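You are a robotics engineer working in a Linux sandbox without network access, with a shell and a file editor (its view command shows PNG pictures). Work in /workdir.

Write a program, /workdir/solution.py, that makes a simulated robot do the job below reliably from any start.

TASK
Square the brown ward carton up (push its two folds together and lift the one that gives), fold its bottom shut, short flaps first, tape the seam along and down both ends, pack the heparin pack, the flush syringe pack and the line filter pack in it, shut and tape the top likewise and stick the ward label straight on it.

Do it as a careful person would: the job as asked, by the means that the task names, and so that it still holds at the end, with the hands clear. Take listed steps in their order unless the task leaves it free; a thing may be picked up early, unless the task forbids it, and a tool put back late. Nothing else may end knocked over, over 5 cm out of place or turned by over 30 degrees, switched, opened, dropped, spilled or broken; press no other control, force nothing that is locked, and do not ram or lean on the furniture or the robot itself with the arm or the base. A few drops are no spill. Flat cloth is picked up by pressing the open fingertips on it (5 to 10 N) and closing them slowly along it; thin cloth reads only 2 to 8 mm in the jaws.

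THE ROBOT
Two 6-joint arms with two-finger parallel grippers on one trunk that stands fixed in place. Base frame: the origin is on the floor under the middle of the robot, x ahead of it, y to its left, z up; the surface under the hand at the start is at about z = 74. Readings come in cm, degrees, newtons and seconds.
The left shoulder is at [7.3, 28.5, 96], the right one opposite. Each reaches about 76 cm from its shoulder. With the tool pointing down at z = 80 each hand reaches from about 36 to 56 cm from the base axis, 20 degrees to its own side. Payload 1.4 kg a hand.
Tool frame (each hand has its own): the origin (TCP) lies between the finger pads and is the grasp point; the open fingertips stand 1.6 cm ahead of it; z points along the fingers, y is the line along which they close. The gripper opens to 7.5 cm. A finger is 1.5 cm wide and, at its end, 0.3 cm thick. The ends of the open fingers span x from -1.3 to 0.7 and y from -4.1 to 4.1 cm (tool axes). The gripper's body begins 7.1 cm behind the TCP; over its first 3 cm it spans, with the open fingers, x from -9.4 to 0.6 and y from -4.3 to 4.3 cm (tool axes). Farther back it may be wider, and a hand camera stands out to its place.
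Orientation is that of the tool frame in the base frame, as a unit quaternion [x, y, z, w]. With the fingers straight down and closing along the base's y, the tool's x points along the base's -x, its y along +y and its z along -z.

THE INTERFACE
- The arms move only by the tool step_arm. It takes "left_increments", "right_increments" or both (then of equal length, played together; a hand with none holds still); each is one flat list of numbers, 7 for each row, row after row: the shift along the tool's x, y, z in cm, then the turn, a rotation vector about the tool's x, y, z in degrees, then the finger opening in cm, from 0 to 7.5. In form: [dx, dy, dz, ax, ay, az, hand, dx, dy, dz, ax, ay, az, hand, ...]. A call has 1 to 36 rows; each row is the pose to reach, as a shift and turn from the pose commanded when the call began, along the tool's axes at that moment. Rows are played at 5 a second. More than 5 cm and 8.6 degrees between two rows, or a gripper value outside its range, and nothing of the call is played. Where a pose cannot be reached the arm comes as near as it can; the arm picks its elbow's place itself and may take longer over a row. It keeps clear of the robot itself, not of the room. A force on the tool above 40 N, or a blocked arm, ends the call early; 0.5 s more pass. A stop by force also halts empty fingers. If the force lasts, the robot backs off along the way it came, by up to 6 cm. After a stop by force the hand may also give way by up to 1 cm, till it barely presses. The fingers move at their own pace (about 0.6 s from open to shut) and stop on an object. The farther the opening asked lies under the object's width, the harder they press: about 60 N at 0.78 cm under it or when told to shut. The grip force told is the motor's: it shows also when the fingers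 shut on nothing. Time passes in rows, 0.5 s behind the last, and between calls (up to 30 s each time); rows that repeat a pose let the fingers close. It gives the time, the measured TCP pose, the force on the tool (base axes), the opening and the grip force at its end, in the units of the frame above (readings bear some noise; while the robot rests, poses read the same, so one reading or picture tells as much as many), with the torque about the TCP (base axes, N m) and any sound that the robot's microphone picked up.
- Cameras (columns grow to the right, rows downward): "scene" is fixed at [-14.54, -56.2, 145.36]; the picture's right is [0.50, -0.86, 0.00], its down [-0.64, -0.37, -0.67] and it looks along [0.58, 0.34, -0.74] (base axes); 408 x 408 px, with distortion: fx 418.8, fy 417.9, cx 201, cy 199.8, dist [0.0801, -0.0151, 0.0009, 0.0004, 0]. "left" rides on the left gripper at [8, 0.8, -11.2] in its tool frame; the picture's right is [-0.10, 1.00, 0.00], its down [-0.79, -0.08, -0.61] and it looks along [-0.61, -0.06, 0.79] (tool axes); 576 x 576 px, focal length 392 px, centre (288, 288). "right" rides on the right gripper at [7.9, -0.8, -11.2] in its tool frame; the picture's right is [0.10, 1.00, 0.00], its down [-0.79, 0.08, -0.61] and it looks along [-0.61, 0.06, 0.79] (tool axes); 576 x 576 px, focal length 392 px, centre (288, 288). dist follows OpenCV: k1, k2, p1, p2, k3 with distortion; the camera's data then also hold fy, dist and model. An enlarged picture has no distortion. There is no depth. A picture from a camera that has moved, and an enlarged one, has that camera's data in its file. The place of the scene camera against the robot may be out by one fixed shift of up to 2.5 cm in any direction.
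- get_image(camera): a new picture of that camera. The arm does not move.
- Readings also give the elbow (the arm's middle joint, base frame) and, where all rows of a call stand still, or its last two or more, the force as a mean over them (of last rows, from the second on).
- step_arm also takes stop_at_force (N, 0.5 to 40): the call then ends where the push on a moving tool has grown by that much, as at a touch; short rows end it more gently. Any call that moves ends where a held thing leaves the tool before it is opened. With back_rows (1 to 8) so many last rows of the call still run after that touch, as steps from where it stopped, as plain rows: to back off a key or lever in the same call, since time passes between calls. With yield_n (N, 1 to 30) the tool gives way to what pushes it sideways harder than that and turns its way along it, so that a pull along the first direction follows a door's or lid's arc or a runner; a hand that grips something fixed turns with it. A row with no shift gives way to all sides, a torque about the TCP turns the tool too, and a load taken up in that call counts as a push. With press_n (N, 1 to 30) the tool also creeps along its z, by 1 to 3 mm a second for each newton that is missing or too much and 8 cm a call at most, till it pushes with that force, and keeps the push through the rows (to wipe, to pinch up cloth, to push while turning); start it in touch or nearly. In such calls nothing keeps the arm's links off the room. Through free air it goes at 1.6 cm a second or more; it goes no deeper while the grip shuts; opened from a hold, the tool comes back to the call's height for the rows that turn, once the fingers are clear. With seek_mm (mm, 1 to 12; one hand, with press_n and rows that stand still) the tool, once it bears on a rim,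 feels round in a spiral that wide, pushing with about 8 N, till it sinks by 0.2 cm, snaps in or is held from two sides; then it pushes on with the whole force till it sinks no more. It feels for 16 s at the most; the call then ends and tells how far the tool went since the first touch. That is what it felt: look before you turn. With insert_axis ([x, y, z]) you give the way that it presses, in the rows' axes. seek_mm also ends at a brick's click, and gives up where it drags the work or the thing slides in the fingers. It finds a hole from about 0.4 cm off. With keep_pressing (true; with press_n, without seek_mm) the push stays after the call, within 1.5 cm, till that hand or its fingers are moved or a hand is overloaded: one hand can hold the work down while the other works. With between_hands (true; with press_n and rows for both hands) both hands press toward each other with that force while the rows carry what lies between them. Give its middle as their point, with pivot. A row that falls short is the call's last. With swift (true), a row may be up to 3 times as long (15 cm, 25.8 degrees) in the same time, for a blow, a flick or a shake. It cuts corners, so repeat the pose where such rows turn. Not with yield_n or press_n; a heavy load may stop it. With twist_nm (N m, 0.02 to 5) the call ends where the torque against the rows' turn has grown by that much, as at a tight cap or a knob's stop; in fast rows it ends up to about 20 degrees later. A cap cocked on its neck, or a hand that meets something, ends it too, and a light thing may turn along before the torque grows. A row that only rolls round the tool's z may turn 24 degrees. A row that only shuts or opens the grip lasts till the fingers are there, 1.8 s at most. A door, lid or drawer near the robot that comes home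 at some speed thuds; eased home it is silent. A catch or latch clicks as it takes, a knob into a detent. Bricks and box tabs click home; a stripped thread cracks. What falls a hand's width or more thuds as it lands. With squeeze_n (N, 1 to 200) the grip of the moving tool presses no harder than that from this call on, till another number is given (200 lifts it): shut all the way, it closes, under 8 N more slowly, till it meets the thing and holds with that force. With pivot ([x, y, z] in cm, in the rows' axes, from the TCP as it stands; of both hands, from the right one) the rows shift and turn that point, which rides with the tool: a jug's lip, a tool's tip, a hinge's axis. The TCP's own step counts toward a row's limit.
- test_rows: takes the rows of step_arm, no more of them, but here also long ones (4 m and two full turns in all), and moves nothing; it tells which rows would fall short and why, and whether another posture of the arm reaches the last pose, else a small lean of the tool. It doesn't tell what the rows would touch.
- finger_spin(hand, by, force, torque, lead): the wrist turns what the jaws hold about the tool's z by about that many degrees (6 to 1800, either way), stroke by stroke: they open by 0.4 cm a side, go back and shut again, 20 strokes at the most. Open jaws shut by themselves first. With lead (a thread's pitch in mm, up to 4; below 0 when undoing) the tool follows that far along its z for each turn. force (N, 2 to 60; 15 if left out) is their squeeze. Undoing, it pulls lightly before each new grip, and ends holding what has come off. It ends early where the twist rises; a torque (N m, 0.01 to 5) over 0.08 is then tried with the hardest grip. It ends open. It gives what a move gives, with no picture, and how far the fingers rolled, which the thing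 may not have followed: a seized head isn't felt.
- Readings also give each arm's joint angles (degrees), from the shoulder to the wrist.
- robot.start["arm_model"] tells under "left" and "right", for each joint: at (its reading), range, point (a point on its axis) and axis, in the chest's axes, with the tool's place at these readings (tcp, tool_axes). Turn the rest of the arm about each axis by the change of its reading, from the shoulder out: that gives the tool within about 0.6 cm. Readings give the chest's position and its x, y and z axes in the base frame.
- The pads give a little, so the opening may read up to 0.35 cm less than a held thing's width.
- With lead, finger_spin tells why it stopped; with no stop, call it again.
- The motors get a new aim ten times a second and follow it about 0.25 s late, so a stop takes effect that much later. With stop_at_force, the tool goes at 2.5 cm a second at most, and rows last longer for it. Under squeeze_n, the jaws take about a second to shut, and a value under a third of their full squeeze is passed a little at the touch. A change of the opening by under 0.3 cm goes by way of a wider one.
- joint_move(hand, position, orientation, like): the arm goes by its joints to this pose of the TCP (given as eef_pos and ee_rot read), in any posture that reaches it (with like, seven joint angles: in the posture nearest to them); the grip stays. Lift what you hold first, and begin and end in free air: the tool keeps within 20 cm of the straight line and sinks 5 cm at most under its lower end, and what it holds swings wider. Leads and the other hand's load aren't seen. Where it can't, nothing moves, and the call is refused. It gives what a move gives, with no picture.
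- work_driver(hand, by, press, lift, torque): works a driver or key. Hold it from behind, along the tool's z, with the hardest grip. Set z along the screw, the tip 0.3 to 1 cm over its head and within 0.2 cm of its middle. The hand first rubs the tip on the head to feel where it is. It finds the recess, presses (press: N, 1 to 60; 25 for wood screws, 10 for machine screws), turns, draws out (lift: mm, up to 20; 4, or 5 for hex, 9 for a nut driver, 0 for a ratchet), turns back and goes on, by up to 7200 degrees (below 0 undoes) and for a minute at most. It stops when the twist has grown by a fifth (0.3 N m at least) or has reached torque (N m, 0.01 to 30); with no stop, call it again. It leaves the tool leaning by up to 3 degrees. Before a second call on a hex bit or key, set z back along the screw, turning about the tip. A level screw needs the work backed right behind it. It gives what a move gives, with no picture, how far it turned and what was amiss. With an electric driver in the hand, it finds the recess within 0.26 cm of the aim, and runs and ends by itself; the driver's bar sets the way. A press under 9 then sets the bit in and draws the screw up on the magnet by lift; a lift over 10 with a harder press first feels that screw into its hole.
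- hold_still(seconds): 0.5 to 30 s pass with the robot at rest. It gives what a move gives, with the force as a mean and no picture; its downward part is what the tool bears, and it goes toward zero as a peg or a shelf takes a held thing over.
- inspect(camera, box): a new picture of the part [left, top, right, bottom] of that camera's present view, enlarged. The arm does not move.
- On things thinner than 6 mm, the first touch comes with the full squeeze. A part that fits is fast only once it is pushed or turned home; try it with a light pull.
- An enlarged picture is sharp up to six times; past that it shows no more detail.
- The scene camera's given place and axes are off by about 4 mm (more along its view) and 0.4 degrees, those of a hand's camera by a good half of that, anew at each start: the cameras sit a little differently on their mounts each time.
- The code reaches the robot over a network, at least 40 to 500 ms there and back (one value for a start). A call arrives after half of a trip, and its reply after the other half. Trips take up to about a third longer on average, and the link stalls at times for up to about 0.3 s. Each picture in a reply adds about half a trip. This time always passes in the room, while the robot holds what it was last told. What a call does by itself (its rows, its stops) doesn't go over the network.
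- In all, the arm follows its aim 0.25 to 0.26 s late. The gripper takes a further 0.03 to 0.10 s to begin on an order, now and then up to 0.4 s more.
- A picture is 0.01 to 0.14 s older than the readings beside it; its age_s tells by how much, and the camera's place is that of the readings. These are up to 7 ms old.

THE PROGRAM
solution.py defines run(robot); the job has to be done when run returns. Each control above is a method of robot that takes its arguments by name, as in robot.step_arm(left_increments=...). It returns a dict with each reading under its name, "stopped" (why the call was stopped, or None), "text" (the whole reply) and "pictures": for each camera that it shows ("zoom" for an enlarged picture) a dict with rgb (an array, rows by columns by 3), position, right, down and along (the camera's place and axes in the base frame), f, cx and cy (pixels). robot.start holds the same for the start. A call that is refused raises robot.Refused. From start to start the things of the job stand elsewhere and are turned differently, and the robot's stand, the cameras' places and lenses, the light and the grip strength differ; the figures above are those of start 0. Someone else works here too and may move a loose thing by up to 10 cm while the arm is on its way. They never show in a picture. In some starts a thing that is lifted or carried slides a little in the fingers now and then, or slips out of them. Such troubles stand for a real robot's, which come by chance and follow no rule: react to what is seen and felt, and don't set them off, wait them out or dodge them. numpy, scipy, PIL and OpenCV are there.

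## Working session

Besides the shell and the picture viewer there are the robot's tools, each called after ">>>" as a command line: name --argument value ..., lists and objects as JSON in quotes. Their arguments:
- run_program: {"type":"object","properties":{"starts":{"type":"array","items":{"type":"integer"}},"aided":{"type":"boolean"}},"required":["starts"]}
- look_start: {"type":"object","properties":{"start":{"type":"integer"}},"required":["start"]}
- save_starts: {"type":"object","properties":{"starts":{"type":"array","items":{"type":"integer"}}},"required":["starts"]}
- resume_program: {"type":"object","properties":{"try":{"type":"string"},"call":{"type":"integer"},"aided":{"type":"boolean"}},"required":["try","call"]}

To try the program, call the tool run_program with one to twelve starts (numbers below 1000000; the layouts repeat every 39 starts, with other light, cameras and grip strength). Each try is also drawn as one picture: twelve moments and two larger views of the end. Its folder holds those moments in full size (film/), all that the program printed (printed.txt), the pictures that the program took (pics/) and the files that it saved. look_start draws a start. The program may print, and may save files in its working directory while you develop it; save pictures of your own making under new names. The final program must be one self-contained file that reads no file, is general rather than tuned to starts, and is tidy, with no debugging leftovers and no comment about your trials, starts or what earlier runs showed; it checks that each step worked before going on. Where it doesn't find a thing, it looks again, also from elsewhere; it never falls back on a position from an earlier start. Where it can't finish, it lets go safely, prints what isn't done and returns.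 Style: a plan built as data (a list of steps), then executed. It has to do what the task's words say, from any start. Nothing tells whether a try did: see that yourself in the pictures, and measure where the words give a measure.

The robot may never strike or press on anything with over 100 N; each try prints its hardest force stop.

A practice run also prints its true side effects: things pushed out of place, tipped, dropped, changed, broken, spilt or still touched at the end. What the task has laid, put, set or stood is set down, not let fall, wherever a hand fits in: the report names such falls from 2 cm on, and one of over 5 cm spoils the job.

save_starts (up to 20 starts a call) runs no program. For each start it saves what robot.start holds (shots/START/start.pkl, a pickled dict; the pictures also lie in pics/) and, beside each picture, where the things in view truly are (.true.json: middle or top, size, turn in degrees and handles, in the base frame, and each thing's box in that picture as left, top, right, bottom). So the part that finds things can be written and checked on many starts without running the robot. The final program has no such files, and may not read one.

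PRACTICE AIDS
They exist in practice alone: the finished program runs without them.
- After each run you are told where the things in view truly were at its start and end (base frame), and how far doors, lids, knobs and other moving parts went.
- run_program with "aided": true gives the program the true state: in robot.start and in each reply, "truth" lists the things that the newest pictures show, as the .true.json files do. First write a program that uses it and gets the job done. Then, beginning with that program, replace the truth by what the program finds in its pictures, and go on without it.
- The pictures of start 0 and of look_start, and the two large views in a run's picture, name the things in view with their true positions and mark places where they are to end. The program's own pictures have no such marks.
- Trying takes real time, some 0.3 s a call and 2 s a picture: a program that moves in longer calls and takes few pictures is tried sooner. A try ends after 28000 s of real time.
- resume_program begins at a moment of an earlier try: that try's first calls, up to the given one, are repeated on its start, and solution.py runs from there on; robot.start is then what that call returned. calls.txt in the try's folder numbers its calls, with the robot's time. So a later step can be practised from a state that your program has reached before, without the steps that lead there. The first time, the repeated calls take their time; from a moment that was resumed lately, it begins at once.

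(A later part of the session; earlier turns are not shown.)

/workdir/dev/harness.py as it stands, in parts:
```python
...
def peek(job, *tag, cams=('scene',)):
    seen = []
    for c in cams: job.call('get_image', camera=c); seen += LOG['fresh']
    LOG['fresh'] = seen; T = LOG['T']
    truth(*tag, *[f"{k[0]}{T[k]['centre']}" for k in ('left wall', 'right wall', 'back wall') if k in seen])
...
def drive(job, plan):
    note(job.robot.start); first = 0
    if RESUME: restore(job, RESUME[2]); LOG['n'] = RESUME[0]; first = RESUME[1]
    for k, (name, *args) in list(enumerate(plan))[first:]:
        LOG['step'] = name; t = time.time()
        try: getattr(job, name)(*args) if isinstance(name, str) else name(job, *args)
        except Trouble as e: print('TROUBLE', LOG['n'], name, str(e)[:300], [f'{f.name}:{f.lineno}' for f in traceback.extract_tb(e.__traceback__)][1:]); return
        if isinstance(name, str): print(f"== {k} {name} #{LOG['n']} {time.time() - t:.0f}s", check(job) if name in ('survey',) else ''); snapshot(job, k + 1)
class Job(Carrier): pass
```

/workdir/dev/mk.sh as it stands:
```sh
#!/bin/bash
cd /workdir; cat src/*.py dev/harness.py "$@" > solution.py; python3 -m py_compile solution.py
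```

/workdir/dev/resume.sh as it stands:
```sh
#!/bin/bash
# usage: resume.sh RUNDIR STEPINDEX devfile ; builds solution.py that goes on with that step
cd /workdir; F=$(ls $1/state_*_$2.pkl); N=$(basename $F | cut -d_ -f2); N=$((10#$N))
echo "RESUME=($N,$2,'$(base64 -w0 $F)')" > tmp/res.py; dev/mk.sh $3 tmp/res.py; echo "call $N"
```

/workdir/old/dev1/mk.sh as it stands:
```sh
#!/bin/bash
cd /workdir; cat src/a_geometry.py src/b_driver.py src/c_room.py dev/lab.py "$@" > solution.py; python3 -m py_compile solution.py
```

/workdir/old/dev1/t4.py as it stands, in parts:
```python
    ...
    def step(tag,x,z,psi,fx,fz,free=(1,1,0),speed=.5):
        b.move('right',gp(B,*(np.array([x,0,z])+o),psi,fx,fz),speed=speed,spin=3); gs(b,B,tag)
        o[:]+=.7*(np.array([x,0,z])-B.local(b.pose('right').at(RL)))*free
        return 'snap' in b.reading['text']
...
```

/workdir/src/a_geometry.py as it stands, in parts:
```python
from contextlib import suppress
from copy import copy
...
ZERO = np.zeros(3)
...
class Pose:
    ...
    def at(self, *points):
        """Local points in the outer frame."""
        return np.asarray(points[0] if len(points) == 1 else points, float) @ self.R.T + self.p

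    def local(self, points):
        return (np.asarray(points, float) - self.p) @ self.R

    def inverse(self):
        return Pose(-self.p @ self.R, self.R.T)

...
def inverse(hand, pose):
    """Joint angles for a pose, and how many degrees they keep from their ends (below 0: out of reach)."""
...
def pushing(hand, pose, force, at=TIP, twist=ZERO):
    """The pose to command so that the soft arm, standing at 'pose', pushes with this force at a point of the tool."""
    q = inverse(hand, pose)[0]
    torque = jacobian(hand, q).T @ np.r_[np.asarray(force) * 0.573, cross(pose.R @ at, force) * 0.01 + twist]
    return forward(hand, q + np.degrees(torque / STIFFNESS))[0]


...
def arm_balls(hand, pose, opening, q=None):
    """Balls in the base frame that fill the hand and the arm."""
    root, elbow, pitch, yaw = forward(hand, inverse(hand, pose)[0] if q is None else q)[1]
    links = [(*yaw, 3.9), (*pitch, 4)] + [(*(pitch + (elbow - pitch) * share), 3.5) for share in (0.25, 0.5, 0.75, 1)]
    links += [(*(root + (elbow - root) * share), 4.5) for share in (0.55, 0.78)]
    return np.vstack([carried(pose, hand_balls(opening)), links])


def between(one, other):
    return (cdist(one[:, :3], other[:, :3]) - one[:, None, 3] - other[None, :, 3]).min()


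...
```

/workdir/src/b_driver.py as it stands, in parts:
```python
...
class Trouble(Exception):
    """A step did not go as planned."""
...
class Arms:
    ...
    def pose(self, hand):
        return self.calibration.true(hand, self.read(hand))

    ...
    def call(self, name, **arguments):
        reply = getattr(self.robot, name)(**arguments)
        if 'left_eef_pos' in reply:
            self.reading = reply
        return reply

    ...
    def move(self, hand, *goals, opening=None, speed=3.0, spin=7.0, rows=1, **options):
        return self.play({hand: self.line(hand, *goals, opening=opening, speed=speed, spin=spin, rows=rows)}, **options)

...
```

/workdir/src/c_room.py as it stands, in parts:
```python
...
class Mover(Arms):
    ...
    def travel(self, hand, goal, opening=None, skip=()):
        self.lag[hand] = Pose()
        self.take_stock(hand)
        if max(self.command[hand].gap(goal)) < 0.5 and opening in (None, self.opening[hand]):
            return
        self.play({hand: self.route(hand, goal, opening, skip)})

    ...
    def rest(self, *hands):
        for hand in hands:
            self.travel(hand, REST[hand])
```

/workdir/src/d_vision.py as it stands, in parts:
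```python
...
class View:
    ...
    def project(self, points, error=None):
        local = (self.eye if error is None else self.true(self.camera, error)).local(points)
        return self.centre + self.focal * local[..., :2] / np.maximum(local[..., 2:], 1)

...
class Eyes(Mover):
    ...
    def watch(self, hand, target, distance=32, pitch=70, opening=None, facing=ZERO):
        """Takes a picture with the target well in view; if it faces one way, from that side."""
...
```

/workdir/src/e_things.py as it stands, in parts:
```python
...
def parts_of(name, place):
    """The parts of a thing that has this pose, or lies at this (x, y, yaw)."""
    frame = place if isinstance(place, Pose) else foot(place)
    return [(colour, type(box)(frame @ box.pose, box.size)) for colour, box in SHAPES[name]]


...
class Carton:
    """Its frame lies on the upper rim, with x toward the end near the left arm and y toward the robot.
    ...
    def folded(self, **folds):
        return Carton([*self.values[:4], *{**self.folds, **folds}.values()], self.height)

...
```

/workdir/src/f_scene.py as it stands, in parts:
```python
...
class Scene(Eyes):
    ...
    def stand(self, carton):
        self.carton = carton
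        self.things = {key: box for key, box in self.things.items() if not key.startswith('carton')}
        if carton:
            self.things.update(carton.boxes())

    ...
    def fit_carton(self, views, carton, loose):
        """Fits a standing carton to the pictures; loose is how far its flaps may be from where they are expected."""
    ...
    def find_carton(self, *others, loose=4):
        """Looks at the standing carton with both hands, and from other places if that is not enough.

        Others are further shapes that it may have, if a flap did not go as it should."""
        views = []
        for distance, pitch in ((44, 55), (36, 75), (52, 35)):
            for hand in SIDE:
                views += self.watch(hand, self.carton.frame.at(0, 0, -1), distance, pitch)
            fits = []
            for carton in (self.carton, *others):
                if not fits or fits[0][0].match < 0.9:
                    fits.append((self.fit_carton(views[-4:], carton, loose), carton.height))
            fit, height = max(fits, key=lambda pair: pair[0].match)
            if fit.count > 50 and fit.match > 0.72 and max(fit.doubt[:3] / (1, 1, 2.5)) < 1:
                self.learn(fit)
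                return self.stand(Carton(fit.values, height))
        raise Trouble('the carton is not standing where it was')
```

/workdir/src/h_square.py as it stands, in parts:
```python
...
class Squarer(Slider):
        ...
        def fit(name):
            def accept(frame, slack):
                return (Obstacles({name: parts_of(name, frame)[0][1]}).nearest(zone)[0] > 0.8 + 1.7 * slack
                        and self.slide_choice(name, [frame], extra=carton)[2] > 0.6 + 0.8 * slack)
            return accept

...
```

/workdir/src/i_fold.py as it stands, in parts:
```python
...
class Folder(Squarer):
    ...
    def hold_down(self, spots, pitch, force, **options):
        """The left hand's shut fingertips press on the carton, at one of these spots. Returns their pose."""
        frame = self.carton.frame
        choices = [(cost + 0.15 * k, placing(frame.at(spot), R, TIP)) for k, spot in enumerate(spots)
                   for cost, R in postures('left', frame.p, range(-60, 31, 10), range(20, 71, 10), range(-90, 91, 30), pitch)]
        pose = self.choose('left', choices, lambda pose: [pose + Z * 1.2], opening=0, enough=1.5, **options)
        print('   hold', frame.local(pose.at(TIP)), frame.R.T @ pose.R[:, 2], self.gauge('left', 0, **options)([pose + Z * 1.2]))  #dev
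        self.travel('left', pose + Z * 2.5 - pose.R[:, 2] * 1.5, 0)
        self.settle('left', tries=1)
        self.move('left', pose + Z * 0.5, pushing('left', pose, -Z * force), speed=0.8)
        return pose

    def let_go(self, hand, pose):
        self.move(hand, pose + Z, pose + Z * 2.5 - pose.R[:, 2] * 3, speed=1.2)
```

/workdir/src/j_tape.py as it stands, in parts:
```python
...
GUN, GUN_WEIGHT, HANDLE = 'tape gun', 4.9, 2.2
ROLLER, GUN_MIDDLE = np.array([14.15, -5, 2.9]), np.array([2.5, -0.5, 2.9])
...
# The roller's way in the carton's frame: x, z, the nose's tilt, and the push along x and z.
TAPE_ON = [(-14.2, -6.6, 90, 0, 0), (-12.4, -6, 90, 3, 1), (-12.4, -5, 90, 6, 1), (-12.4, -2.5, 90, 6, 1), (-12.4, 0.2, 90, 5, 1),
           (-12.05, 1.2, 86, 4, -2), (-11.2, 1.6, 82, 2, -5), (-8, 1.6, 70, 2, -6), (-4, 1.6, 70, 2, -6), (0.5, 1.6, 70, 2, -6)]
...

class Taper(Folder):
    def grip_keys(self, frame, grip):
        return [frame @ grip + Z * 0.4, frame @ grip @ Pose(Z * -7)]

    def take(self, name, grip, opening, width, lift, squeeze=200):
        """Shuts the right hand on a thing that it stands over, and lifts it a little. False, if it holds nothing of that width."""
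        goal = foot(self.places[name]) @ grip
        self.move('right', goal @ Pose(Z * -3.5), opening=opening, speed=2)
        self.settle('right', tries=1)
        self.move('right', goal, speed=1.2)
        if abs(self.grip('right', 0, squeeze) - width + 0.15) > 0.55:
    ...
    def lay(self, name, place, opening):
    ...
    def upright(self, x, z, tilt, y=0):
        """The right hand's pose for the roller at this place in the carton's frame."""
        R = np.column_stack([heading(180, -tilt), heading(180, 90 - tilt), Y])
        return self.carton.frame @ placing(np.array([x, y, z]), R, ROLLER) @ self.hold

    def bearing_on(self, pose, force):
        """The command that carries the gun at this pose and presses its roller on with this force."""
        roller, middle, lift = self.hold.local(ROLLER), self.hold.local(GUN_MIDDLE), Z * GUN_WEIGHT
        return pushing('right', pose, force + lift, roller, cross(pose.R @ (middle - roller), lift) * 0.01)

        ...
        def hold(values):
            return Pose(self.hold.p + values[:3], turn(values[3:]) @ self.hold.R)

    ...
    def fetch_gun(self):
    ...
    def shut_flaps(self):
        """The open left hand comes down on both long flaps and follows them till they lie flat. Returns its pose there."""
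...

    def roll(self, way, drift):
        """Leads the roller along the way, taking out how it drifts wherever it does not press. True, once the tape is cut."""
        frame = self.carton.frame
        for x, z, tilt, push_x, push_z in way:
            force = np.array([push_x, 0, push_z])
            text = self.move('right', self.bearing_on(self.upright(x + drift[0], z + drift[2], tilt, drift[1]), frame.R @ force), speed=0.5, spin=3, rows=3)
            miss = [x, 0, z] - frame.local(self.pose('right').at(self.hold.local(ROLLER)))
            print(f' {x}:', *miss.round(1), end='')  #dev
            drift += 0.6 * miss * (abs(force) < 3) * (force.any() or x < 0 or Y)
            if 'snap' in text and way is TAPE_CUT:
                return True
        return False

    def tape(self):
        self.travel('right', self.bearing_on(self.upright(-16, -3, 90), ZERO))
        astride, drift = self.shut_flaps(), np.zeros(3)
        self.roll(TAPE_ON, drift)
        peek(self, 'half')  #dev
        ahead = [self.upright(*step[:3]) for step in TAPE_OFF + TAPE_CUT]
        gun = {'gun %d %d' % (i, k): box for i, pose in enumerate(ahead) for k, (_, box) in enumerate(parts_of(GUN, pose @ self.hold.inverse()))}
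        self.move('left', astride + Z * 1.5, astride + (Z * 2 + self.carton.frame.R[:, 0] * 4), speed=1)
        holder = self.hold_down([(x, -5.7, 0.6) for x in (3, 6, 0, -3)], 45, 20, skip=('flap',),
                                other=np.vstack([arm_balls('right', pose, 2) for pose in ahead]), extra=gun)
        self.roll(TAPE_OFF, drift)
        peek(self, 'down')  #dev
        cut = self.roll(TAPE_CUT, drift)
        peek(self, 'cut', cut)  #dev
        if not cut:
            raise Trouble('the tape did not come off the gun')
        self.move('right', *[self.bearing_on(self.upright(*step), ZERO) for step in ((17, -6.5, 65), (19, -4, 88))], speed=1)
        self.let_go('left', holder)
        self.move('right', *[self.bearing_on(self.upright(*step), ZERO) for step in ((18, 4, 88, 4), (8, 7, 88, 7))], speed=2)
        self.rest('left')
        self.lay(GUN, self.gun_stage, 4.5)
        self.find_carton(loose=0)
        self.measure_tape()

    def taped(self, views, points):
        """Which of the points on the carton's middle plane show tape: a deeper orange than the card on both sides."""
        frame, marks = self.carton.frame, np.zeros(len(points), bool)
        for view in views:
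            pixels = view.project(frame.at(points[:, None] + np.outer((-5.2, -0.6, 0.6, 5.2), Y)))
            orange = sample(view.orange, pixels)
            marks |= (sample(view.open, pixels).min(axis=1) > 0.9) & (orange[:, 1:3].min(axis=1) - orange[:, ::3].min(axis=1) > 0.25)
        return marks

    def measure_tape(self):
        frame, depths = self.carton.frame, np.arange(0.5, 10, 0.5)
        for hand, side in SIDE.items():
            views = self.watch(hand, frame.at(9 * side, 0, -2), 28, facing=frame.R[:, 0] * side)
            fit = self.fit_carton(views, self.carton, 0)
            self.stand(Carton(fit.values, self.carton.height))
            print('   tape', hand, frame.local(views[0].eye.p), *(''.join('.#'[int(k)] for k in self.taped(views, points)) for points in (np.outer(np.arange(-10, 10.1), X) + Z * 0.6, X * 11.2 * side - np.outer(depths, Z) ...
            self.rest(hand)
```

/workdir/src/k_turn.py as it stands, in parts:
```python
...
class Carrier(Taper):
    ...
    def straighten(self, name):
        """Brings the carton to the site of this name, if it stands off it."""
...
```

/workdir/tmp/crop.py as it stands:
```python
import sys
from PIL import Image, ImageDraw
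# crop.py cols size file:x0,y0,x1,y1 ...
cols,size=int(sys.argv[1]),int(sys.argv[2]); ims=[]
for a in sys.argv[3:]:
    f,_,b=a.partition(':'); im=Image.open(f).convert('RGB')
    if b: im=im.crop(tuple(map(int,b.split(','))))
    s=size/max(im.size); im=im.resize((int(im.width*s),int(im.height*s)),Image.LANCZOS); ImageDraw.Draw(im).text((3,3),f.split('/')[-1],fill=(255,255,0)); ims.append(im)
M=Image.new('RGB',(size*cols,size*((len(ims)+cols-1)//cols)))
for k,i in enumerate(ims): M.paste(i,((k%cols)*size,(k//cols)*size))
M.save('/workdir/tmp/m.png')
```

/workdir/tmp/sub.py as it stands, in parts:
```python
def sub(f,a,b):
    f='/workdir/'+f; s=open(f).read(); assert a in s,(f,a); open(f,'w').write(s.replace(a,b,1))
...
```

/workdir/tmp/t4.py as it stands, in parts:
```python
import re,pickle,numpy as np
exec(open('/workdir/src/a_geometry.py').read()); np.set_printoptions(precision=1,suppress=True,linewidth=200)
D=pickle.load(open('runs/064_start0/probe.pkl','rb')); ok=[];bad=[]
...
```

>>> resume_program --try "074_start22" --call 207 --aided true

```text
start 22: the program ran to its end; ended at 620 s after 82 calls; force stops 0; side effects: none; picture: runs/076_start22/film.png
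truly, at the start (base frame, cm): brown ward carton middle [51.3, -27.7, 74.2], turned -133.0 degrees; heparin pack middle [60.4, -4.8, 76.1], turned -135.0 degrees; brown ward carton inside top [47.9, -24.5, 81.8], turned -133.0 degrees; flush syringe pack middle [67.6, -9.9, 75.8], turned -116.0 degrees; line filter pack middle [73.7, -28.7, 76.0], turned 63.0 degrees; ward label middle [79.2, -13.8, 81.5], turned -128.0 degrees; brown ward carton back bottom flap middle [34.4, -32.4, 75.1], turned to 0.0 degrees (shut 90.0, open 0.0); brown ward carton back wall middle [41.1, -38.7, 75.1], turned to 178.0 degrees (shut 90.0, open 0.0); brown ward carton front bottom flap middle [44.6, -21.5, 74.2], turned to 0.0 degrees (shut 90.0, open 0.0); brown ward carton left bottom flap middle [47.3, -19.2, 74.8], turned to 0.0 degrees (shut 90.0, open 0.0); red tape gun middle [26.2, -54.9, 76.9], turned -41.0 degrees; brown ward carton back top flap middle [47.7, -44.9, 75.1], turned to 0.0 degrees (shut 90.0, open 0.0); brown ward carton left wall middle [53.7, -25.2, 74.8], turned to 2.0 degrees (shut 90.0, open 0.0); brown ward carton front top flap middle [58.0, -34.0, 74.2], turned to 0.0 degrees (shut 90.0, open 0.0); brown ward carton left top flap middle [60.1, -31.1, 74.8], turned to 0.0 degrees (shut 90.0, open 0.0)
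truly, at the end (base frame, cm): brown ward carton middle [35.5, -26.2, 86.9], turned -57.0 degrees; heparin pack middle [60.4, -4.8, 76.1], turned -135.0 degrees; brown ward carton inside top [41.9, -22.0, 91.6], turned -57.0 degrees; flush syringe pack middle [67.6, -9.9, 75.8], turned -116.0 degrees; line filter pack middle [73.7, -28.7, 76.0], turned 63.0 degrees; ward label middle [79.2, -13.8, 81.5], turned -128.0 degrees; red tape gun middle [31.2, -48.9, 76.9], turned 10.0 degrees; red band vial middle [3.3, -64.1, 77.5], turned -145.0 degrees; yellow band vial middle [8.8, -69.6, 77.5], turned -105.0 degrees; brown ward carton front bottom flap middle [38.6, -24.1, 92.2], turned to 90.2 degrees (shut 90.0, open 0.0); brown ward carton front top flap middle [35.5, -26.2, 77.8], turned to 0.6 degrees (shut 90.0, open 0.0); blue band vial middle [14.4, -75.2, 77.5], turned -165.0 degrees; brown ward carton right bottom flap middle [46.2, -28.3, 91.6], turned to 92.9 degrees (shut 90.0, open 0.0); brown ward carton left wall middle [35.9, -12.9, 86.9], turned to 87.4 degrees (shut 90.0, open 0.0); brown ward carton left bottom flap middle [37.9, -16.2, 91.8], turned to 90.1 degrees (shut 90.0, open 0.0); green band vial middle [19.9, -80.7, 77.5], turned -125.0 degrees
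truly, parts that move: brown ward carton back bottom flap turns from 90 (shut) to 0 (open) degrees: 0 at the start, 0 to 90.4 on the way, 90.3 at the end; brown ward carton back wall turns from 90 (shut) to 0 (open) degrees: 178 at the start, 92.6 to 178 on the way, 92.6 at the end; brown ward carton front bottom flap turns from 90 (shut) to 0 (open) degrees: 0 at the start, 0 to 90.4 on the way, 90.2 at the end; brown ward carton left bottom flap turns from 90 (shut) to 0 (open) degrees: 0 at the start, 0 to 90.7 on the way, 90.1 at the end; brown ward carton back top flap turns from 90 (shut) to 0 (open) degrees: 0 at the start, 0 to 0 on the way, 0 at the end; brown ward carton left wall turns from 90 (shut) to 0 (open) degrees: 2 at the start, 2 to 87.4 on the way, 87.4 at the end; brown ward carton front top flap turns from 90 (shut) to 0 (open) degrees: 0 at the start, -0.9 to 0.6 on the way, 0.6 at the end; brown ward carton left top flap turns from 90 (shut) to 0 (open) degrees: 0 at the start, 0 to 0 on the way, 0 at the end
! 223 ['heard: rip']
-12.05 1.2 86 [-0.1  0.1  0.1]
-11.2 1.6 82 [-0.4 -0.   0.1]
  ! 225 ['heard: rip, rip']
-8 1.6 70 [-0.9  0.3  0.1]
  ! 226 ['heard: rip']
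-4 1.6 70 [-0.2  0.1  0.2]
  ! 227 ['heard: rip, rip']
0.5 1.6 70 [-0.4 -0.   0.1]
#228 half l[35.9, -12.8, 86.9] r[48.2, -31.5, 86.9] b[48.7, -18.3, 86.9] [35.5, -26.1, 86.9] -57.0 90 bbf=90 fbf=90 lbf=91 lw=87 rbf=93 rw=87
   hold [ 3.  -5.7  0.6] [-0.76  0.42 -0.5 ] (np.float64(1.475888481811951), 'carton outer wall')
  ! 235 ['heard: rip, rip']
3.5 1.6 65 [-0.1  0.1  0.1]
  ! 236 ['heard: rip, rip']
7 1.6 55 [-0.   0.3  0. ]
  ! 237 ['heard: rip']
10.5 1.6 45 [ 0.4  0.  -0. ]
13.6 1 34 [-0.3 -0.   0.7] true 36.7 [14.6  0.3  0.2]
13 -1 27 [ 0.2 -0.1  0.3] true 29.5 [13.6  0.3 -1.4]
  ! 242 ['heard: rip']
12.3 -1.5 25 [ 0.8 -0.4 -0.4] true 25.6 [12.6  0.5 -1.1]
12.3 -4.5 24 [ 0.7 -0.2 -0.1] true 25.1 [12.7  0.3 -4.5]
12.3 -8 24 [ 0.6 -0.1 -0. ] true 25.6 [12.7  0.2 -8.1]
#248 down l[35.9, -12.9, 86.9] r[48.2, -31.6, 86.9] b[48.7, -18.3, 86.9] [35.5, -26.2, 86.9] -57.0 90 bbf=90 fbf=90 lbf=90 lw=87 rbf=93 rw=87
12.3 -8.0 28 [ 0.6  0.  -0.1] true 28.9 [12.6  0.1 -8. ]
12.3 -8.1 32 [ 0.5 -0.3 -0.1] true 32.5 [12.7  0.3 -8.1]
12.3 -8.2 36 [ 0.6 -0.2 -0.3] true 35.4 [12.7  0.1 -8. ]
12.3 -8.3 40 [ 0.6 -0.2 -0.4] true 38.7 [12.7  0.1 -8. ]
12.3 -8.4 44 [ 0.5 -0.4 -0.1] true 42.7 [12.7  0.  -8.5]
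12.3 -8.5 48 [ 0.1  0.1 -0.1] true 46.4 [13.1 -0.3 -8.5]
12.3 -8.6 52 [-0.8  0.6 -0.1] true 52.1 [14.2 -0.6 -8.5]
13.5 -7.3 58 [-0.6  0.3  0.3] true 58.8 [15.  -0.2 -7.6]
15 -7.3 70 [-0.8  1.  -0.6] true 71.4 [16.5 -0.5 -6.7]
17 -7.3 85 [-1.2  1.8 -2.1] true 88.0 [19.1 -0.8 -5.1]
  ! 269 ['heard: snap']
19 -8 90 [-1.   1.1 -2.4] true 92.0 [20.7  0.1 -5.5]
#271 cut True l[35.9, -12.9, 86.9] r[48.2, -31.6, 86.9] b[48.7, -18.3, 86.9] [35.5, -26.2, 86.9] -57.0 90 bbf=90 fbf=90 ftf=1 lbf=90 lw=87 rbf=93 rw=87
   carton [ 41.8 -22.4 123.   -2.2  90.   90.   90.   90. ] 253 0.92 ('miss', array([-0.3, -0.1, -0.4]), 'bbf=90 fbf=90 lbf=90 lw=87 rbf=93 rw=87')
   carton [ 41.7 -22.4 123.3  -2.2  90.   90.   90.   90. ] 124 0.97 ('miss', array([-0.3, -0.1, -0.1]), 'bbf=90 fbf=90 lbf=90 lw=87 rbf=93 rw=87')
   tape left [35.87  0.07  5.46] ..................... ###................
   carton [ 41.2 -22.8 123.4  -2.5  90.   90.   90.   90. ] 165 0.99 ('miss', array([-0.8, -0.5,  0. ]), 'bbf=90 fbf=90 lbf=90 lw=87 rbf=93 rw=87')
   tape right [-14.73  12.43  22.63] ###########.......... ...................
== 9 tape #289 169s
```

```bash
cd /workdir && head -12 runs/076_start22/printed.txt | cut -c1-200; L=$(ls runs/076_start22/pics/*left.png | tail -2); R=$(ls runs/076_start22/pics/*right.png | tail -2); S=$(ls runs/076_start22/pics/*scene.png | tail -9); A=""; for f in $(echo $S | cut -d' ' -f1,5,7,9); do A="$A $f:60,120,220,280"; done; python3 tmp/crop.py 4 320 $L $R $A
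```

```text
#212 shut [ 8.12 -0.03 -0.22] l[35.9, -12.8, 86.9] r[48.2, -31.5, 86.9] b[48.6, -18.2, 86.9] [35.4, -26.1, 86.9] -57.0 90 bbf=90 fbf=90 lbf=90 lw=87 rbf=93 rw=87
-14.2 -5.2 90 [-0.4 -0.2  0. ] true 91.9 [-13.3   0.   -5.2]
  ! 215 ['heard: rip']
-12.4 -4.8 90 [ 0.3  0.1 -0.1] true 90.2 [-12.8  -0.2  -4.7]
-12.4 -4.2 90 [0.1 0.  0. ] true 90.2 [-12.7  -0.1  -4.1]
  ! 219 ['heard: rip']
-12.4 -2.5 90 [ 0.  -0.1 -0. ] true 90.5 [-12.6   0.   -2.4]
  ! 221 ['heard: rip']
-12.4 0.2 90 [-0.  -0.  -0.2] true 90.2 [-12.7  -0.1   0.5]
  ! 223 ['heard: rip']
-12.05 1.2 86 [-0.1  0.1  0.1]
-11.2 1.6 82 [-0.4 -0.   0.1]
```

View /workdir/tmp/m.png

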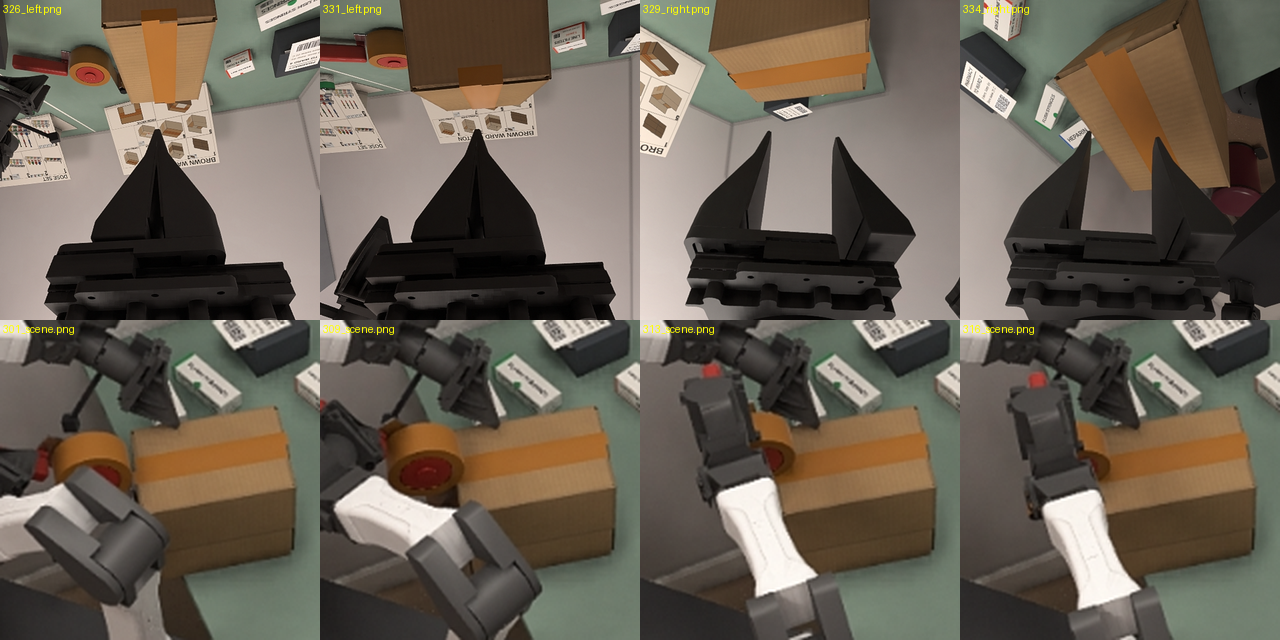

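```bash
cd /workdir && for r in 042 043 044; do echo == $r; grep -B5 -A1 snap runs/${r}_start22/printed.txt | cut -c1-130; done; sed -n 2,12p runs/044_start22/printed.txt | cut -c1-130
```

```text
== 042
# 9 end [9.01 0.24 0.74] [16.26  0.77 14.  ] -51.0 88 [-0.45 -0.67  2.8 ] [36.9, -29.8, 86.9] -49.0 []
# 13 corner [8.17 1.27 0.88] [19.5   1.14 11.  ] -52.0 88 [-0.32  0.54 -3.6 ] [36.9, -29.8, 86.9] -49.0 []
# 15 down [5.15 2.82 0.05] [18.4  1.7  7.8] -55.0 83 [ 0.72 -0.09  6.2 ] [36.9, -29.8, 86.9] -49.0 []
# 18 -45 [2.7  3.24 0.19] [13.82  2.23 10.8 ] -57.0 84 [0.06 0.22 6.7 ] [36.9, -29.8, 86.9] -49.0 []
# 21 -60 [0.83 1.4  0.43] [ 8.76  1.59 13.6 ] -56.0 88 [0.12 1.36 8.4 ] [37.0, -29.7, 86.9] -49.0 []
  ! 23 ['heard: snap, rip']
# 24 -75 [ 0.16 -3.08  0.86] [ 4.51 -0.41 15.7 ] -45.0 96 [0.95 1.56 7.8 ] [37.2, -29.6, 86.9] -49.0 []
== 043
# 13 down [11.52 -1.75 -7.41] [21.24 -0.51  4.4 ] -46.0 91 [ 7.45  0.95 -1.5 ] [38.8, -31.2, 86.9] -45.0 []
# 16 -45 [11.63 -1.4  -7.02] [18.25 -0.3   6.6 ] -46.0 90 [ 6.85 -0.66 -3.6 ] [38.7, -31.5, 86.9] -45.0 []
# 18 -60 [10.7  -0.3  -6.68] [14.25  0.13  7.9 ] -49.0 88 [ 7.45  0.95 -1.3 ] [40.0, -32.8, 86.9] -43.0 []
# 20 -75 [10.81 -1.67 -5.56] [10.61 -0.55  9.3 ] -43.0 91 [9.34 2.21 3.7 ] [41.2, -33.9, 86.9] -42.0 []
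# 22 -90 [10.02 -2.65 -4.31] [ 6.4  -1.13 10.1 ] -25.0 93 [9.6  2.66 8.7 ] [43.2, -35.0, 86.9] -40.0 []
  ! 24 ['heard: snap']
# 25 off [16.49  0.92 -7.83] [11.69  1.3   6.4 ] -89.0 86 [ 0.36 -1.11 -3.4 ] [43.2, -35.0, 86.9] -40.0 []
== 044
# 22 (13.6, -6, -65) [12.3  -0.15 -5.66] [14.03  1.25  9.1 ] -45.0 91 [ 1.28 -0.05 -1.9 ] [39.4, -31.7, 86.9] -44.0 []
# 24 (14.5, -6.5, -70) [13.37 -0.5  -6.02] [13.76  1.09  8.8 ] -43.0 92 [ 2.26  0.16 -3.5 ] [39.4, -31.7, 86.9] -44.0 []
# 26 (15.5, -7, -75) [14.44 -0.49 -6.14] [13.54  1.15  8.6 ] -39.0 93 [ 3.   -0.36 -3.8 ] [39.4, -31.7, 86.9] -44.0 []
# 28 (17, -7.5, -80) [15.89 -0.45 -6.4 ] [13.67  1.3   8.2 ] -34.0 94 [2.73 0.55 1.7 ] [39.4, -31.7, 86.9] -44.0 []
# 30 (18, -8, -90) [17.78 -1.47 -5.42] [13.02  0.54  8.5 ] 12.0 97 [5.97 0.77 6.3 ] [39.4, -31.7, 86.9] -44.0 []
  ! 33 ['heard: snap']
#43 [40.6, -30.5, 86.9] -43.0 90 bbf=90 fbf=90 ftf=-1 lbf=90 ltf=-1 lw=89
# 2 a [ 2.16 -1.14  1.64] [ 3.76  0.11 16.5 ] -48.0 90 [-1.77 -0.05  0.4 ] [36.9, -29.8, 86.9] -49.0 []
  ! 3 ['heard: rip, rip']
# 4 b [ 6.86 -0.56  1.39] [10.87  0.82 15.8 ] -47.0 91 [-0.89 -0.42  1.9 ] [36.9, -29.8, 86.9] -49.0 []
  ! 5 ['heard: rip, rip']
# 6 c [10.43 -0.09  0.96] [16.87  1.17 14.6 ] -47.0 91 [-0.57  0.1   1.  ] [36.9, -29.8, 86.9] -49.0 []
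  ! 7 ['heard: rip']
# 8 past [13.83 -0.34  0.05] [21.7   1.08 12.9 ] -47.0 92 [-0.02  0.28 -3.7 ] [36.9, -29.8, 86.9] -49.0 []
  ! 9 ['heard: rip']
# 10 below [13.52 -0.68 -1.19] [21.99  0.96 11.4 ] -45.0 93 [5.35 1.58 1.1 ] [37.2, -29.6, 86.9] -49.0 []
# 12 wall [11.66  0.03 -1.27] [20.68  1.43 11.  ] -46.0 93 [ 7.77 -0.66 -1.6 ] [38.6, -31.1, 86.9] -46.0 []
  ! 13 ['heard: rip']
```

```bash
cd /workdir && head -14 runs/043_start22/printed.txt | cut -c1-130; echo; sed -n 12,20p runs/044_start22/printed.txt | cut -c1-130; python3 tmp/crop.py 3 400 runs/043_start22/pics/*zoom.png runs/044_start22/pics/338_zoom.png
```

```text
  ! 1 ['heard: rip, rip, rip, rip, rip']
# 3 end [10.04 -1.22  0.84] [16.17  0.05 14.6 ] -47.0 90 [-1.34 -0.16  6.4 ] [36.9, -29.8, 86.9] -49.0 []
  ! 4 ['heard: rip']
# 5 past [15.73 -2.02 -1.35] [23.23 -0.52 11.6 ] -45.0 91 [-0.31  0.4  -3.8 ] [37.0, -29.8, 86.9] -49.0 []
# 7 below [15.48 -2.28 -4.68] [23.74 -0.69  7.8 ] -45.0 91 [ 1.18  0.3  -4.1 ] [37.0, -29.8, 86.9] -49.0 []
  ! 10 ['heard: rip']
# 11 wall [12.12 -1.4  -3.69] [21.57 -0.14  8.3 ] -47.0 91 [ 7.22  1.14 -4.2 ] [38.2, -30.8, 86.9] -46.0 []
  ! 12 ['heard: rip']
# 13 down [11.52 -1.75 -7.41] [21.24 -0.51  4.4 ] -46.0 91 [ 7.45  0.95 -1.5 ] [38.8, -31.2, 86.9] -45.0 []
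# 16 -45 [11.63 -1.4  -7.02] [18.25 -0.3   6.6 ] -46.0 90 [ 6.85 -0.66 -3.6 ] [38.7, -31.5, 86.9] -45.0 []
# 18 -60 [10.7  -0.3  -6.68] [14.25  0.13  7.9 ] -49.0 88 [ 7.45  0.95 -1.3 ] [40.0, -32.8, 86.9] -43.0 []
# 20 -75 [10.81 -1.67 -5.56] [10.61 -0.55  9.3 ] -43.0 91 [9.34 2.21 3.7 ] [41.2, -33.9, 86.9] -42.0 []
# 22 -90 [10.02 -2.65 -4.31] [ 6.4  -1.13 10.1 ] -25.0 93 [9.6  2.66 8.7 ] [43.2, -35.0, 86.9] -40.0 []
  ! 24 ['heard: snap']

  ! 13 ['heard: rip']
# 14 down [10.99  0.13 -4.55] [20.26  1.4   7.6 ] -46.0 92 [ 5.92  0.56 -1.8 ] [39.4, -31.6, 86.9] -44.0 []
# 18 (13, -5, -50) [11.47  0.37 -4.81] [17.19  1.68  9.1 ] -47.0 91 [-0.12 -0.29 -5.3 ] [39.4, -31.7, 86.9] -44.0 []
# 20 (13.3, -5, -65) [11.87 -0.04 -4.82] [13.74  1.37  9.9 ] -46.0 91 [ 1.06  0.   -4.9 ] [39.4, -31.7, 86.9] -44.0 []
# 22 (13.6, -6, -65) [12.3  -0.15 -5.66] [14.03  1.25  9.1 ] -45.0 91 [ 1.28 -0.05 -1.9 ] [39.4, -31.7, 86.9] -44.0 []
# 24 (14.5, -6.5, -70) [13.37 -0.5  -6.02] [13.76  1.09  8.8 ] -43.0 92 [ 2.26  0.16 -3.5 ] [39.4, -31.7, 86.9] -44.0 []
# 26 (15.5, -7, -75) [14.44 -0.49 -6.14] [13.54  1.15  8.6 ] -39.0 93 [ 3.   -0.36 -3.8 ] [39.4, -31.7, 86.9] -44.0 []
# 28 (17, -7.5, -80) [15.89 -0.45 -6.4 ] [13.67  1.3   8.2 ] -34.0 94 [2.73 0.55 1.7 ] [39.4, -31.7, 86.9] -44.0 []
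# 30 (18, -8, -90) [17.78 -1.47 -5.42] [13.02  0.54  8.5 ] 12.0 97 [5.97 0.77 6.3 ] [39.4, -31.7, 86.9] -44.0 []
```

View /workdir/tmp/m.png

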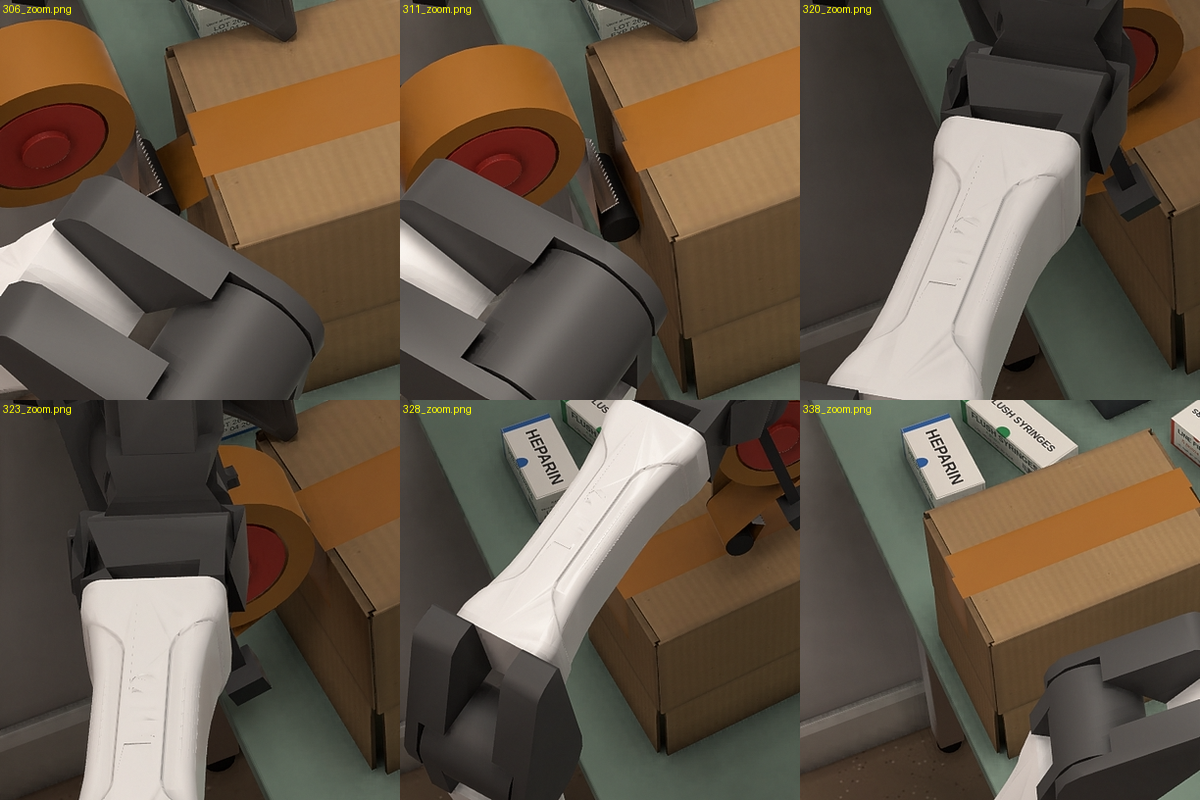

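```bash
cd /workdir && cat > tmp/e1.py <<'E'
from sub import *
f='src/j_tape.py'
between(f,"TAPE_ON = ","\n\nclass Taper",'''TAPE_START = [(-14.2, -5.1, 90, 0, 0), (-12.4, -4.8, 90, 3, 1), (-12.4, -4.6, 90, 7, 1), (-12.4, -3.6, 90, 7, 1)]
TAPE_ON = [(-12.4, -2, 90, 6, 1), (-12.4, 0.2, 90, 5, 1), (-12.05, 1.2, 86, 4, -2), (-11.2, 1.6, 82, 2, -5), (-8, 1.6, 70, 2, -7),
           (-4, 1.6, 70, 2, -7), (0.5, 1.6, 70, 2, -7)]
TAPE_OFF = [(3.5, 1.6, 65, 2, -7), (7, 1.6, 55, 2, -7), (10.5, 1.6, 45, 2, -7), (13.4, 1, 37, 2, 0), (13, -1, 33, 0.5, -1.5),
            (12.3, -1.3, 33, -4.5, -1.5), (12.3, -3, 33, -6, -2), (12.3, -4.6, 33, -6, -2), (12.3, -4.7, 33, -7.5, -2)]
TAPE_CUT = [(13.2, -4.8, 45, 0, 0), (13.5, -4.8, 60, 0, 0), (15.3, -4.8, 75, 0, 0), (18, -5.5, 82, 0, 0), (20.5, -6, 85, 0, 0), (23, -6.5, 85, 0, 0)]
''')
between(f,"    def roll(self, way, drift):","    def taped(self",'''    def roll(self, way, drift):
        """Leads the roller along the way, taking out how it drifts wherever it does not press. Returns the tape's sounds."""
        frame, sounds = self.carton.frame, []
        for x, z, tilt, push_x, push_z in way:
            force = np.array([push_x, 0, push_z])
            text = self.move('right', self.bearing_on(self.upright(x + drift[0], z + drift[2], tilt, drift[1]), frame.R @ force), speed=0.5, spin=3, rows=3)
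            miss = [x, 0, z] - frame.local(self.pose('right').at(self.hold.local(ROLLER)))
            drift += 0.6 * miss * (abs(force) < 3) * (force.any() or x < 0 or Y)
            sounds += re.findall(r'\\b(?:rip|snap)\\b', text)
            print(f' {x},{z}:', *miss.round(1), *re.findall(r'\\b(?:rip|snap)\\b', text), end=';')  #dev
            if way is TAPE_CUT and 'snap' in sounds:
                break
        return sounds

    def run_gun(self):
        """Lays one strip from the far wall over the seam to the near wall. True, if it took at the start and ran on unbroken."""
        self.travel('right', self.bearing_on(self.upright(-16, -3, 90), ZERO))
        astride, drift = self.shut_flaps(), np.zeros(3)
        start, sounds = self.roll(TAPE_START, drift), self.roll(TAPE_ON, drift)
        peek(self, 'half')  #dev
        ahead = [self.upright(*step[:3]) for step in TAPE_OFF + TAPE_CUT]
        gun = {'gun %d %d' % (i, k): box for i, pose in enumerate(ahead) for k, (_, box) in enumerate(parts_of(GUN, pose @ self.hold.inverse()))}
        self.move('left', astride + Z * 1.5, astride + (Z * 2 + self.carton.frame.R[:, 0] * 4), speed=1)
        holder = self.hold_down([(x, -5.7, 0.6) for x in (3, 6, 0, -3)], 45, self.carton.frame.R @ [2, 0, -22], skip=('flap',),
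                                other=np.vstack([arm_balls('right', pose, 2) for pose in ahead]), extra=gun)
        sounds += self.roll(TAPE_OFF[:-2], drift)
        self.roll(TAPE_OFF[-2:], drift)
        peek(self, 'down')  #dev
        self.roll(TAPE_CUT, drift)
        self.move('right', self.bearing_on(self.upright(21, -4, 85), ZERO), speed=1)
        self.let_go('left', holder)
        self.move('right', *[self.bearing_on(self.upright(*step), ZERO) for step in ((19, 4, 88, 4), (8, 7, 88, 7))], speed=2)
        self.rest('left')
        self.lay(GUN, self.gun_stage, 4.5)
        return start[-1:] == ['rip'] and 'snap' not in sounds

''')
between(f,"    def measure_tape(self):","@@@END",'''    def tape_lies(self):
        """Whether the pictures show the flaps shut, and tape all along the seam and well down the near wall."""
        views = self.find_carton(self.carton.folded(inner=50, outer=50), loose=0)
        frame = self.carton.frame
        along = self.taped(views, np.outer(np.arange(-10, 10.1), X) + Z * 0.6)
        views = self.watch('left', frame.at(9, 0, -2), 28, facing=frame.R[:, 0])
        self.stand(Carton(self.fit_carton(views, self.carton, 0).values, self.carton.height))
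        down = self.taped(views, X * 11.2 - np.outer(np.arange(0.5, 10, 0.5), Z))
        print('   tape', *(''.join('.#'[int(k)] for k in marks) for marks in (along, down)))  #dev
        return min(self.carton.folds['inner'], self.carton.folds['outer']) > 80 and along.mean() > 0.9 and down[1:6].all()

    def tape(self):
        for last in (False, True):
            self.straighten('site')
            self.fetch_gun()
            unbroken = self.run_gun()
            if self.tape_lies() and (unbroken or last):
                return
        raise Trouble('the tape does not lie along the seam and down the ends')
''')
f='src/f_scene.py'
sub(f,"""                return self.stand(Carton(fit.values, height))""","""                self.stand(Carton(fit.values, height))
                return views""")
sub(f,"""        Others are further shapes that it may have, if a flap did not go as it should.\"\"\"""","""        Others are further shapes that it may have, if a flap did not go as it should. Returns the views.\"\"\"""")
f='src/i_fold.py'
sub(f,"pushing('left', pose, -Z * force), speed=0.8)","pushing('left', pose, force), speed=0.8)")
f='src/a_geometry.py'
sub(f,"from contextlib","import re\nfrom contextlib")
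E
cat tmp/sub.py; echo '@@@END' >> src/j_tape.py; PYTHONPATH=tmp python3 tmp/e1.py; sed -i '/@@@END/d' src/j_tape.py; tail -5 src/j_tape.py
```

```text
def sub(f,a,b):
    f='/workdir/'+f; s=open(f).read(); assert a in s,(f,a); open(f,'w').write(s.replace(a,b,1))
def between(f,a,z,b):
    f='/workdir/'+f; s=open(f).read(); i=s.index(a); j=s.index(z,i) if z else len(s); open(f,'w').write(s[:i]+b+s[j:])
            self.fetch_gun()
            unbroken = self.run_gun()
            if self.tape_lies() and (unbroken or last):
                return
        raise Trouble('the tape does not lie along the seam and down the ends')
```

```bash
cd /workdir && cat > dev/x1.py <<'E'
def far_look(job):
    F = job.carton.frame; job.rest('left')
    v = job.watch('right', F.at(-11, 0, -3), 28, facing=-F.R[:, 0])[0]
    px = v.project(F.at(-11, 0, -4)); job.call('inspect', camera='right', box=[int(max(0, px[0] - 90)), int(max(0, px[1] - 90)), int(px[0] + 90), int(px[1] + 90)])
    job.rest('right')
STEPS_DEV=[('x',)]*16+[(lambda j: print('unbroken', j.run_gun(), j.tape_lies()),),('straighten','turn_site'),(far_look,)]
def run(robot): drive(Job(robot),STEPS_DEV)
E
dev/resume.sh runs/074_start22 16 dev/x1.py
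```

```text
call 412
```

>>> resume_program --try "074_start22" --call 412 --aided true

```text
start 22: the program ran to its end; ended at 1137 s after 67 calls; force stops 0; side effects: none; picture: runs/077_start22/film.png
truly, at the start (base frame, cm): brown ward carton middle [51.3, -27.7, 74.2], turned -133.0 degrees; heparin pack middle [60.4, -4.8, 76.1], turned -135.0 degrees; brown ward carton inside top [47.9, -24.5, 81.8], turned -133.0 degrees; flush syringe pack middle [67.6, -9.9, 75.8], turned -116.0 degrees; line filter pack middle [73.7, -28.7, 76.0], turned 63.0 degrees; ward label middle [79.2, -13.8, 81.5], turned -128.0 degrees; brown ward carton back bottom flap middle [34.4, -32.4, 75.1], turned to 0.0 degrees (shut 90.0, open 0.0); brown ward carton back wall middle [41.1, -38.7, 75.1], turned to 178.0 degrees (shut 90.0, open 0.0); brown ward carton front bottom flap middle [44.6, -21.5, 74.2], turned to 0.0 degrees (shut 90.0, open 0.0); brown ward carton left bottom flap middle [47.3, -19.2, 74.8], turned to 0.0 degrees (shut 90.0, open 0.0); red tape gun middle [26.2, -54.9, 76.9], turned -41.0 degrees; brown ward carton back top flap middle [47.7, -44.9, 75.1], turned to 0.0 degrees (shut 90.0, open 0.0); brown ward carton left wall middle [53.7, -25.2, 74.8], turned to 2.0 degrees (shut 90.0, open 0.0); brown ward carton front top flap middle [58.0, -34.0, 74.2], turned to 0.0 degrees (shut 90.0, open 0.0); brown ward carton left top flap middle [60.1, -31.1, 74.8], turned to 0.0 degrees (shut 90.0, open 0.0)
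truly, at the end (base frame, cm): brown ward carton middle [51.5, -22.1, 79.5], turned -72.0 degrees; heparin pack middle [60.4, -4.8, 76.1], turned -135.0 degrees; flush syringe pack middle [67.6, -9.9, 75.8], turned -116.0 degrees; line filter pack middle [73.7, -28.7, 76.0], turned 63.0 degrees; ward label middle [79.2, -13.8, 81.5], turned -128.0 degrees; red tape gun middle [31.7, -48.6, 76.9], turned 10.0 degrees; red band vial middle [3.3, -64.1, 77.5], turned -145.0 degrees; yellow band vial middle [8.8, -69.6, 77.5], turned -105.0 degrees; brown ward carton back wall middle [36.9, -27.0, 79.5], turned to 91.0 degrees (shut 90.0, open 0.0); brown ward carton back top flap middle [40.6, -25.9, 84.8], turned to 90.1 degrees (shut 90.0, open 0.0); blue band vial middle [14.4, -75.2, 77.5], turned -165.0 degrees; brown ward carton right top flap middle [46.4, -31.6, 84.4], turned to 90.0 degrees (shut 90.0, open 0.0); brown ward carton right wall middle [47.6, -35.2, 79.5], turned to 89.0 degrees (shut 90.0, open 0.0); brown ward carton back bottom flap middle [40.6, -25.9, 74.2], turned to 90.0 degrees (shut 90.0, open 0.0); green band vial middle [19.9, -80.7, 77.5], turned -125.0 degrees; brown ward carton left top flap middle [42.0, -17.6, 84.4], turned to 90.0 degrees (shut 90.0, open 0.0)
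truly, parts that move: brown ward carton back bottom flap turns from 90 (shut) to 0 (open) degrees: 0 at the start, 0 to 90 on the way, 90 at the end; brown ward carton back wall turns from 90 (shut) to 0 (open) degrees: 178 at the start, 90.9 to 178 on the way, 91 at the end; brown ward carton front bottom flap turns from 90 (shut) to 0 (open) degrees: 0 at the start, 0 to 0 on the way, 0 at the end; brown ward carton left bottom flap turns from 90 (shut) to 0 (open) degrees: 0 at the start, 0 to 0 on the way, 0 at the end; brown ward carton back top flap turns from 90 (shut) to 0 (open) degrees: 0 at the start, 0 to 90.4 on the way, 90.1 at the end; brown ward carton left wall turns from 90 (shut) to 0 (open) degrees: 2 at the start, 2 to 89.1 on the way, 89 at the end; brown ward carton front top flap turns from 90 (shut) to 0 (open) degrees: 0 at the start, 0 to 90.4 on the way, 90.3 at the end; brown ward carton left top flap turns from 90 (shut) to 0 (open) degrees: 0 at the start, 0 to 91.2 on the way, 90 at the end
#417 shut [ 8.38 -0.34 -0.49] l[35.9, -14.0, 79.5] r[48.6, -32.5, 79.5] b[36.0, -27.7, 79.5] btf=90 ftf=90 ltf=90 lw=89 rtf=90 rw=89
 -14.2,-5.1: -0.1 0.1 -0.1; -12.4,-4.8: 0.3 0.5 -0.2;  ! 420 ['heard: rip']
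 -12.4,-4.6: -0.1 0.1 -0.1 rip; -12.4,-3.6: -0.1 0.0 0.2;  ! 422 ['heard: rip']
 -12.4,-2: 0.0 -0.1 0.1 rip;  ! 423 ['heard: rip']
 -12.4,0.2: -0.0 -0.0 0.0 rip;  ! 424 ['heard: rip']
 -12.05,1.2: -0.7 0.1 -0.1 rip;  ! 425 ['heard: rip']
 -11.2,1.6: -2.6 -0.1 0.1 rip; -8,1.6: 0.2 0.2 0.1;  ! 427 ['heard: rip']
 -4,1.6: 0.4 0.1 0.1 rip;  ! 428 ['heard: rip, rip']
 0.5,1.6: 0.1 -0.0 0.1 rip rip;#429 half r[48.6, -32.5, 79.5] b[36.0, -27.7, 79.5] btf=90 ftf=90 ltf=91 rtf=91 rw=89
   hold [ 3.  -5.7  0.6] [-0.71  0.28 -0.64] (np.float64(1.8293425958072849), 'carton outer wall')
  ! 436 ['heard: rip']
 3.5,1.6: 0.0 0.2 0.0 rip;  ! 437 ['heard: rip, rip']
 7,1.6: -0.0 0.2 0.1 rip rip;  ! 438 ['heard: rip, rip']
 10.5,1.6: 0.2 -0.0 0.1 rip rip; 13.4,1: -0.4 -0.0 0.8; 13,-1: 0.1 -0.1 0.3;  ! 441 ['heard: rip']
 12.3,-1.3: -0.0 -0.1 -0.0 rip;  ! 442 ['heard: rip']
 12.3,-3: -0.0 0.1 -0.2 rip;  ! 443 ['heard: rip']
 12.3,-4.6: 0.2 -0.1 -0.2 rip; 12.3,-4.7: 0.7 -0.3 -0.2;#445 down l[36.1, -14.8, 79.5] r[49.5, -32.8, 79.5] b[36.7, -28.5, 79.5] btf=90 ftf=90 ltf=90 lw=89 rtf=90 rw=89
 13.2,-4.8: 1.2 -0.0 -0.6; 13.5,-4.8: 1.2 0.1 -0.6; 15.3,-4.8: 1.2 0.2 -0.6; 18,-5.5: 1.2 -0.0 -0.7; 20.5,-6: 1.1 -0.2 -0.6;  ! 451 ['heard: snap']
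 23,-6.5: 1.1 -0.2 -0.4 snap;   carton [ 42.9 -24.  126.9   1.9  90.   90.   90.   90. ] 253 0.97 ('miss', array([ 0.1, -0.2,  0.2]), 'btf=90 ftf=90 ltf=90 lw=89 rtf=90 rw=89')
   carton [ 42.5 -24.3 125.3   1.9  90.   90.   90.   90. ] 118 0.92 ('miss', array([-0.3, -0.5, -1.4]), 'btf=90 ftf=90 ltf=90 lw=89 rtf=90 rw=89')
   tape ##################### ###########........
unbroken True True
   clamp left [-0.84  0.   -0.54] [ 0.54 -0.   -0.84]
   clamp right [ 0.57 -0.51 -0.64] [ 0.06  0.81 -0.59]
#470 carried l[40.8, -13.9, 79.5] r[47.6, -35.2, 79.5] b[36.9, -27.0, 79.5] [51.5, -22.1, 79.5] -72.0 90 btf=90 ftf=90 ltf=90 lw=89 rw=89
   carton [ 44.1 -24.8 108.2   0.9  90.   88.5  88.4  88.8] 254 0.99 ('miss', array([-0.1, -0.3,  0.5]), 'bbf=90 btf=90 ftf=90 ltf=90 lw=89 rtf=90 rw=89')
== 17 straighten #474 22s
```

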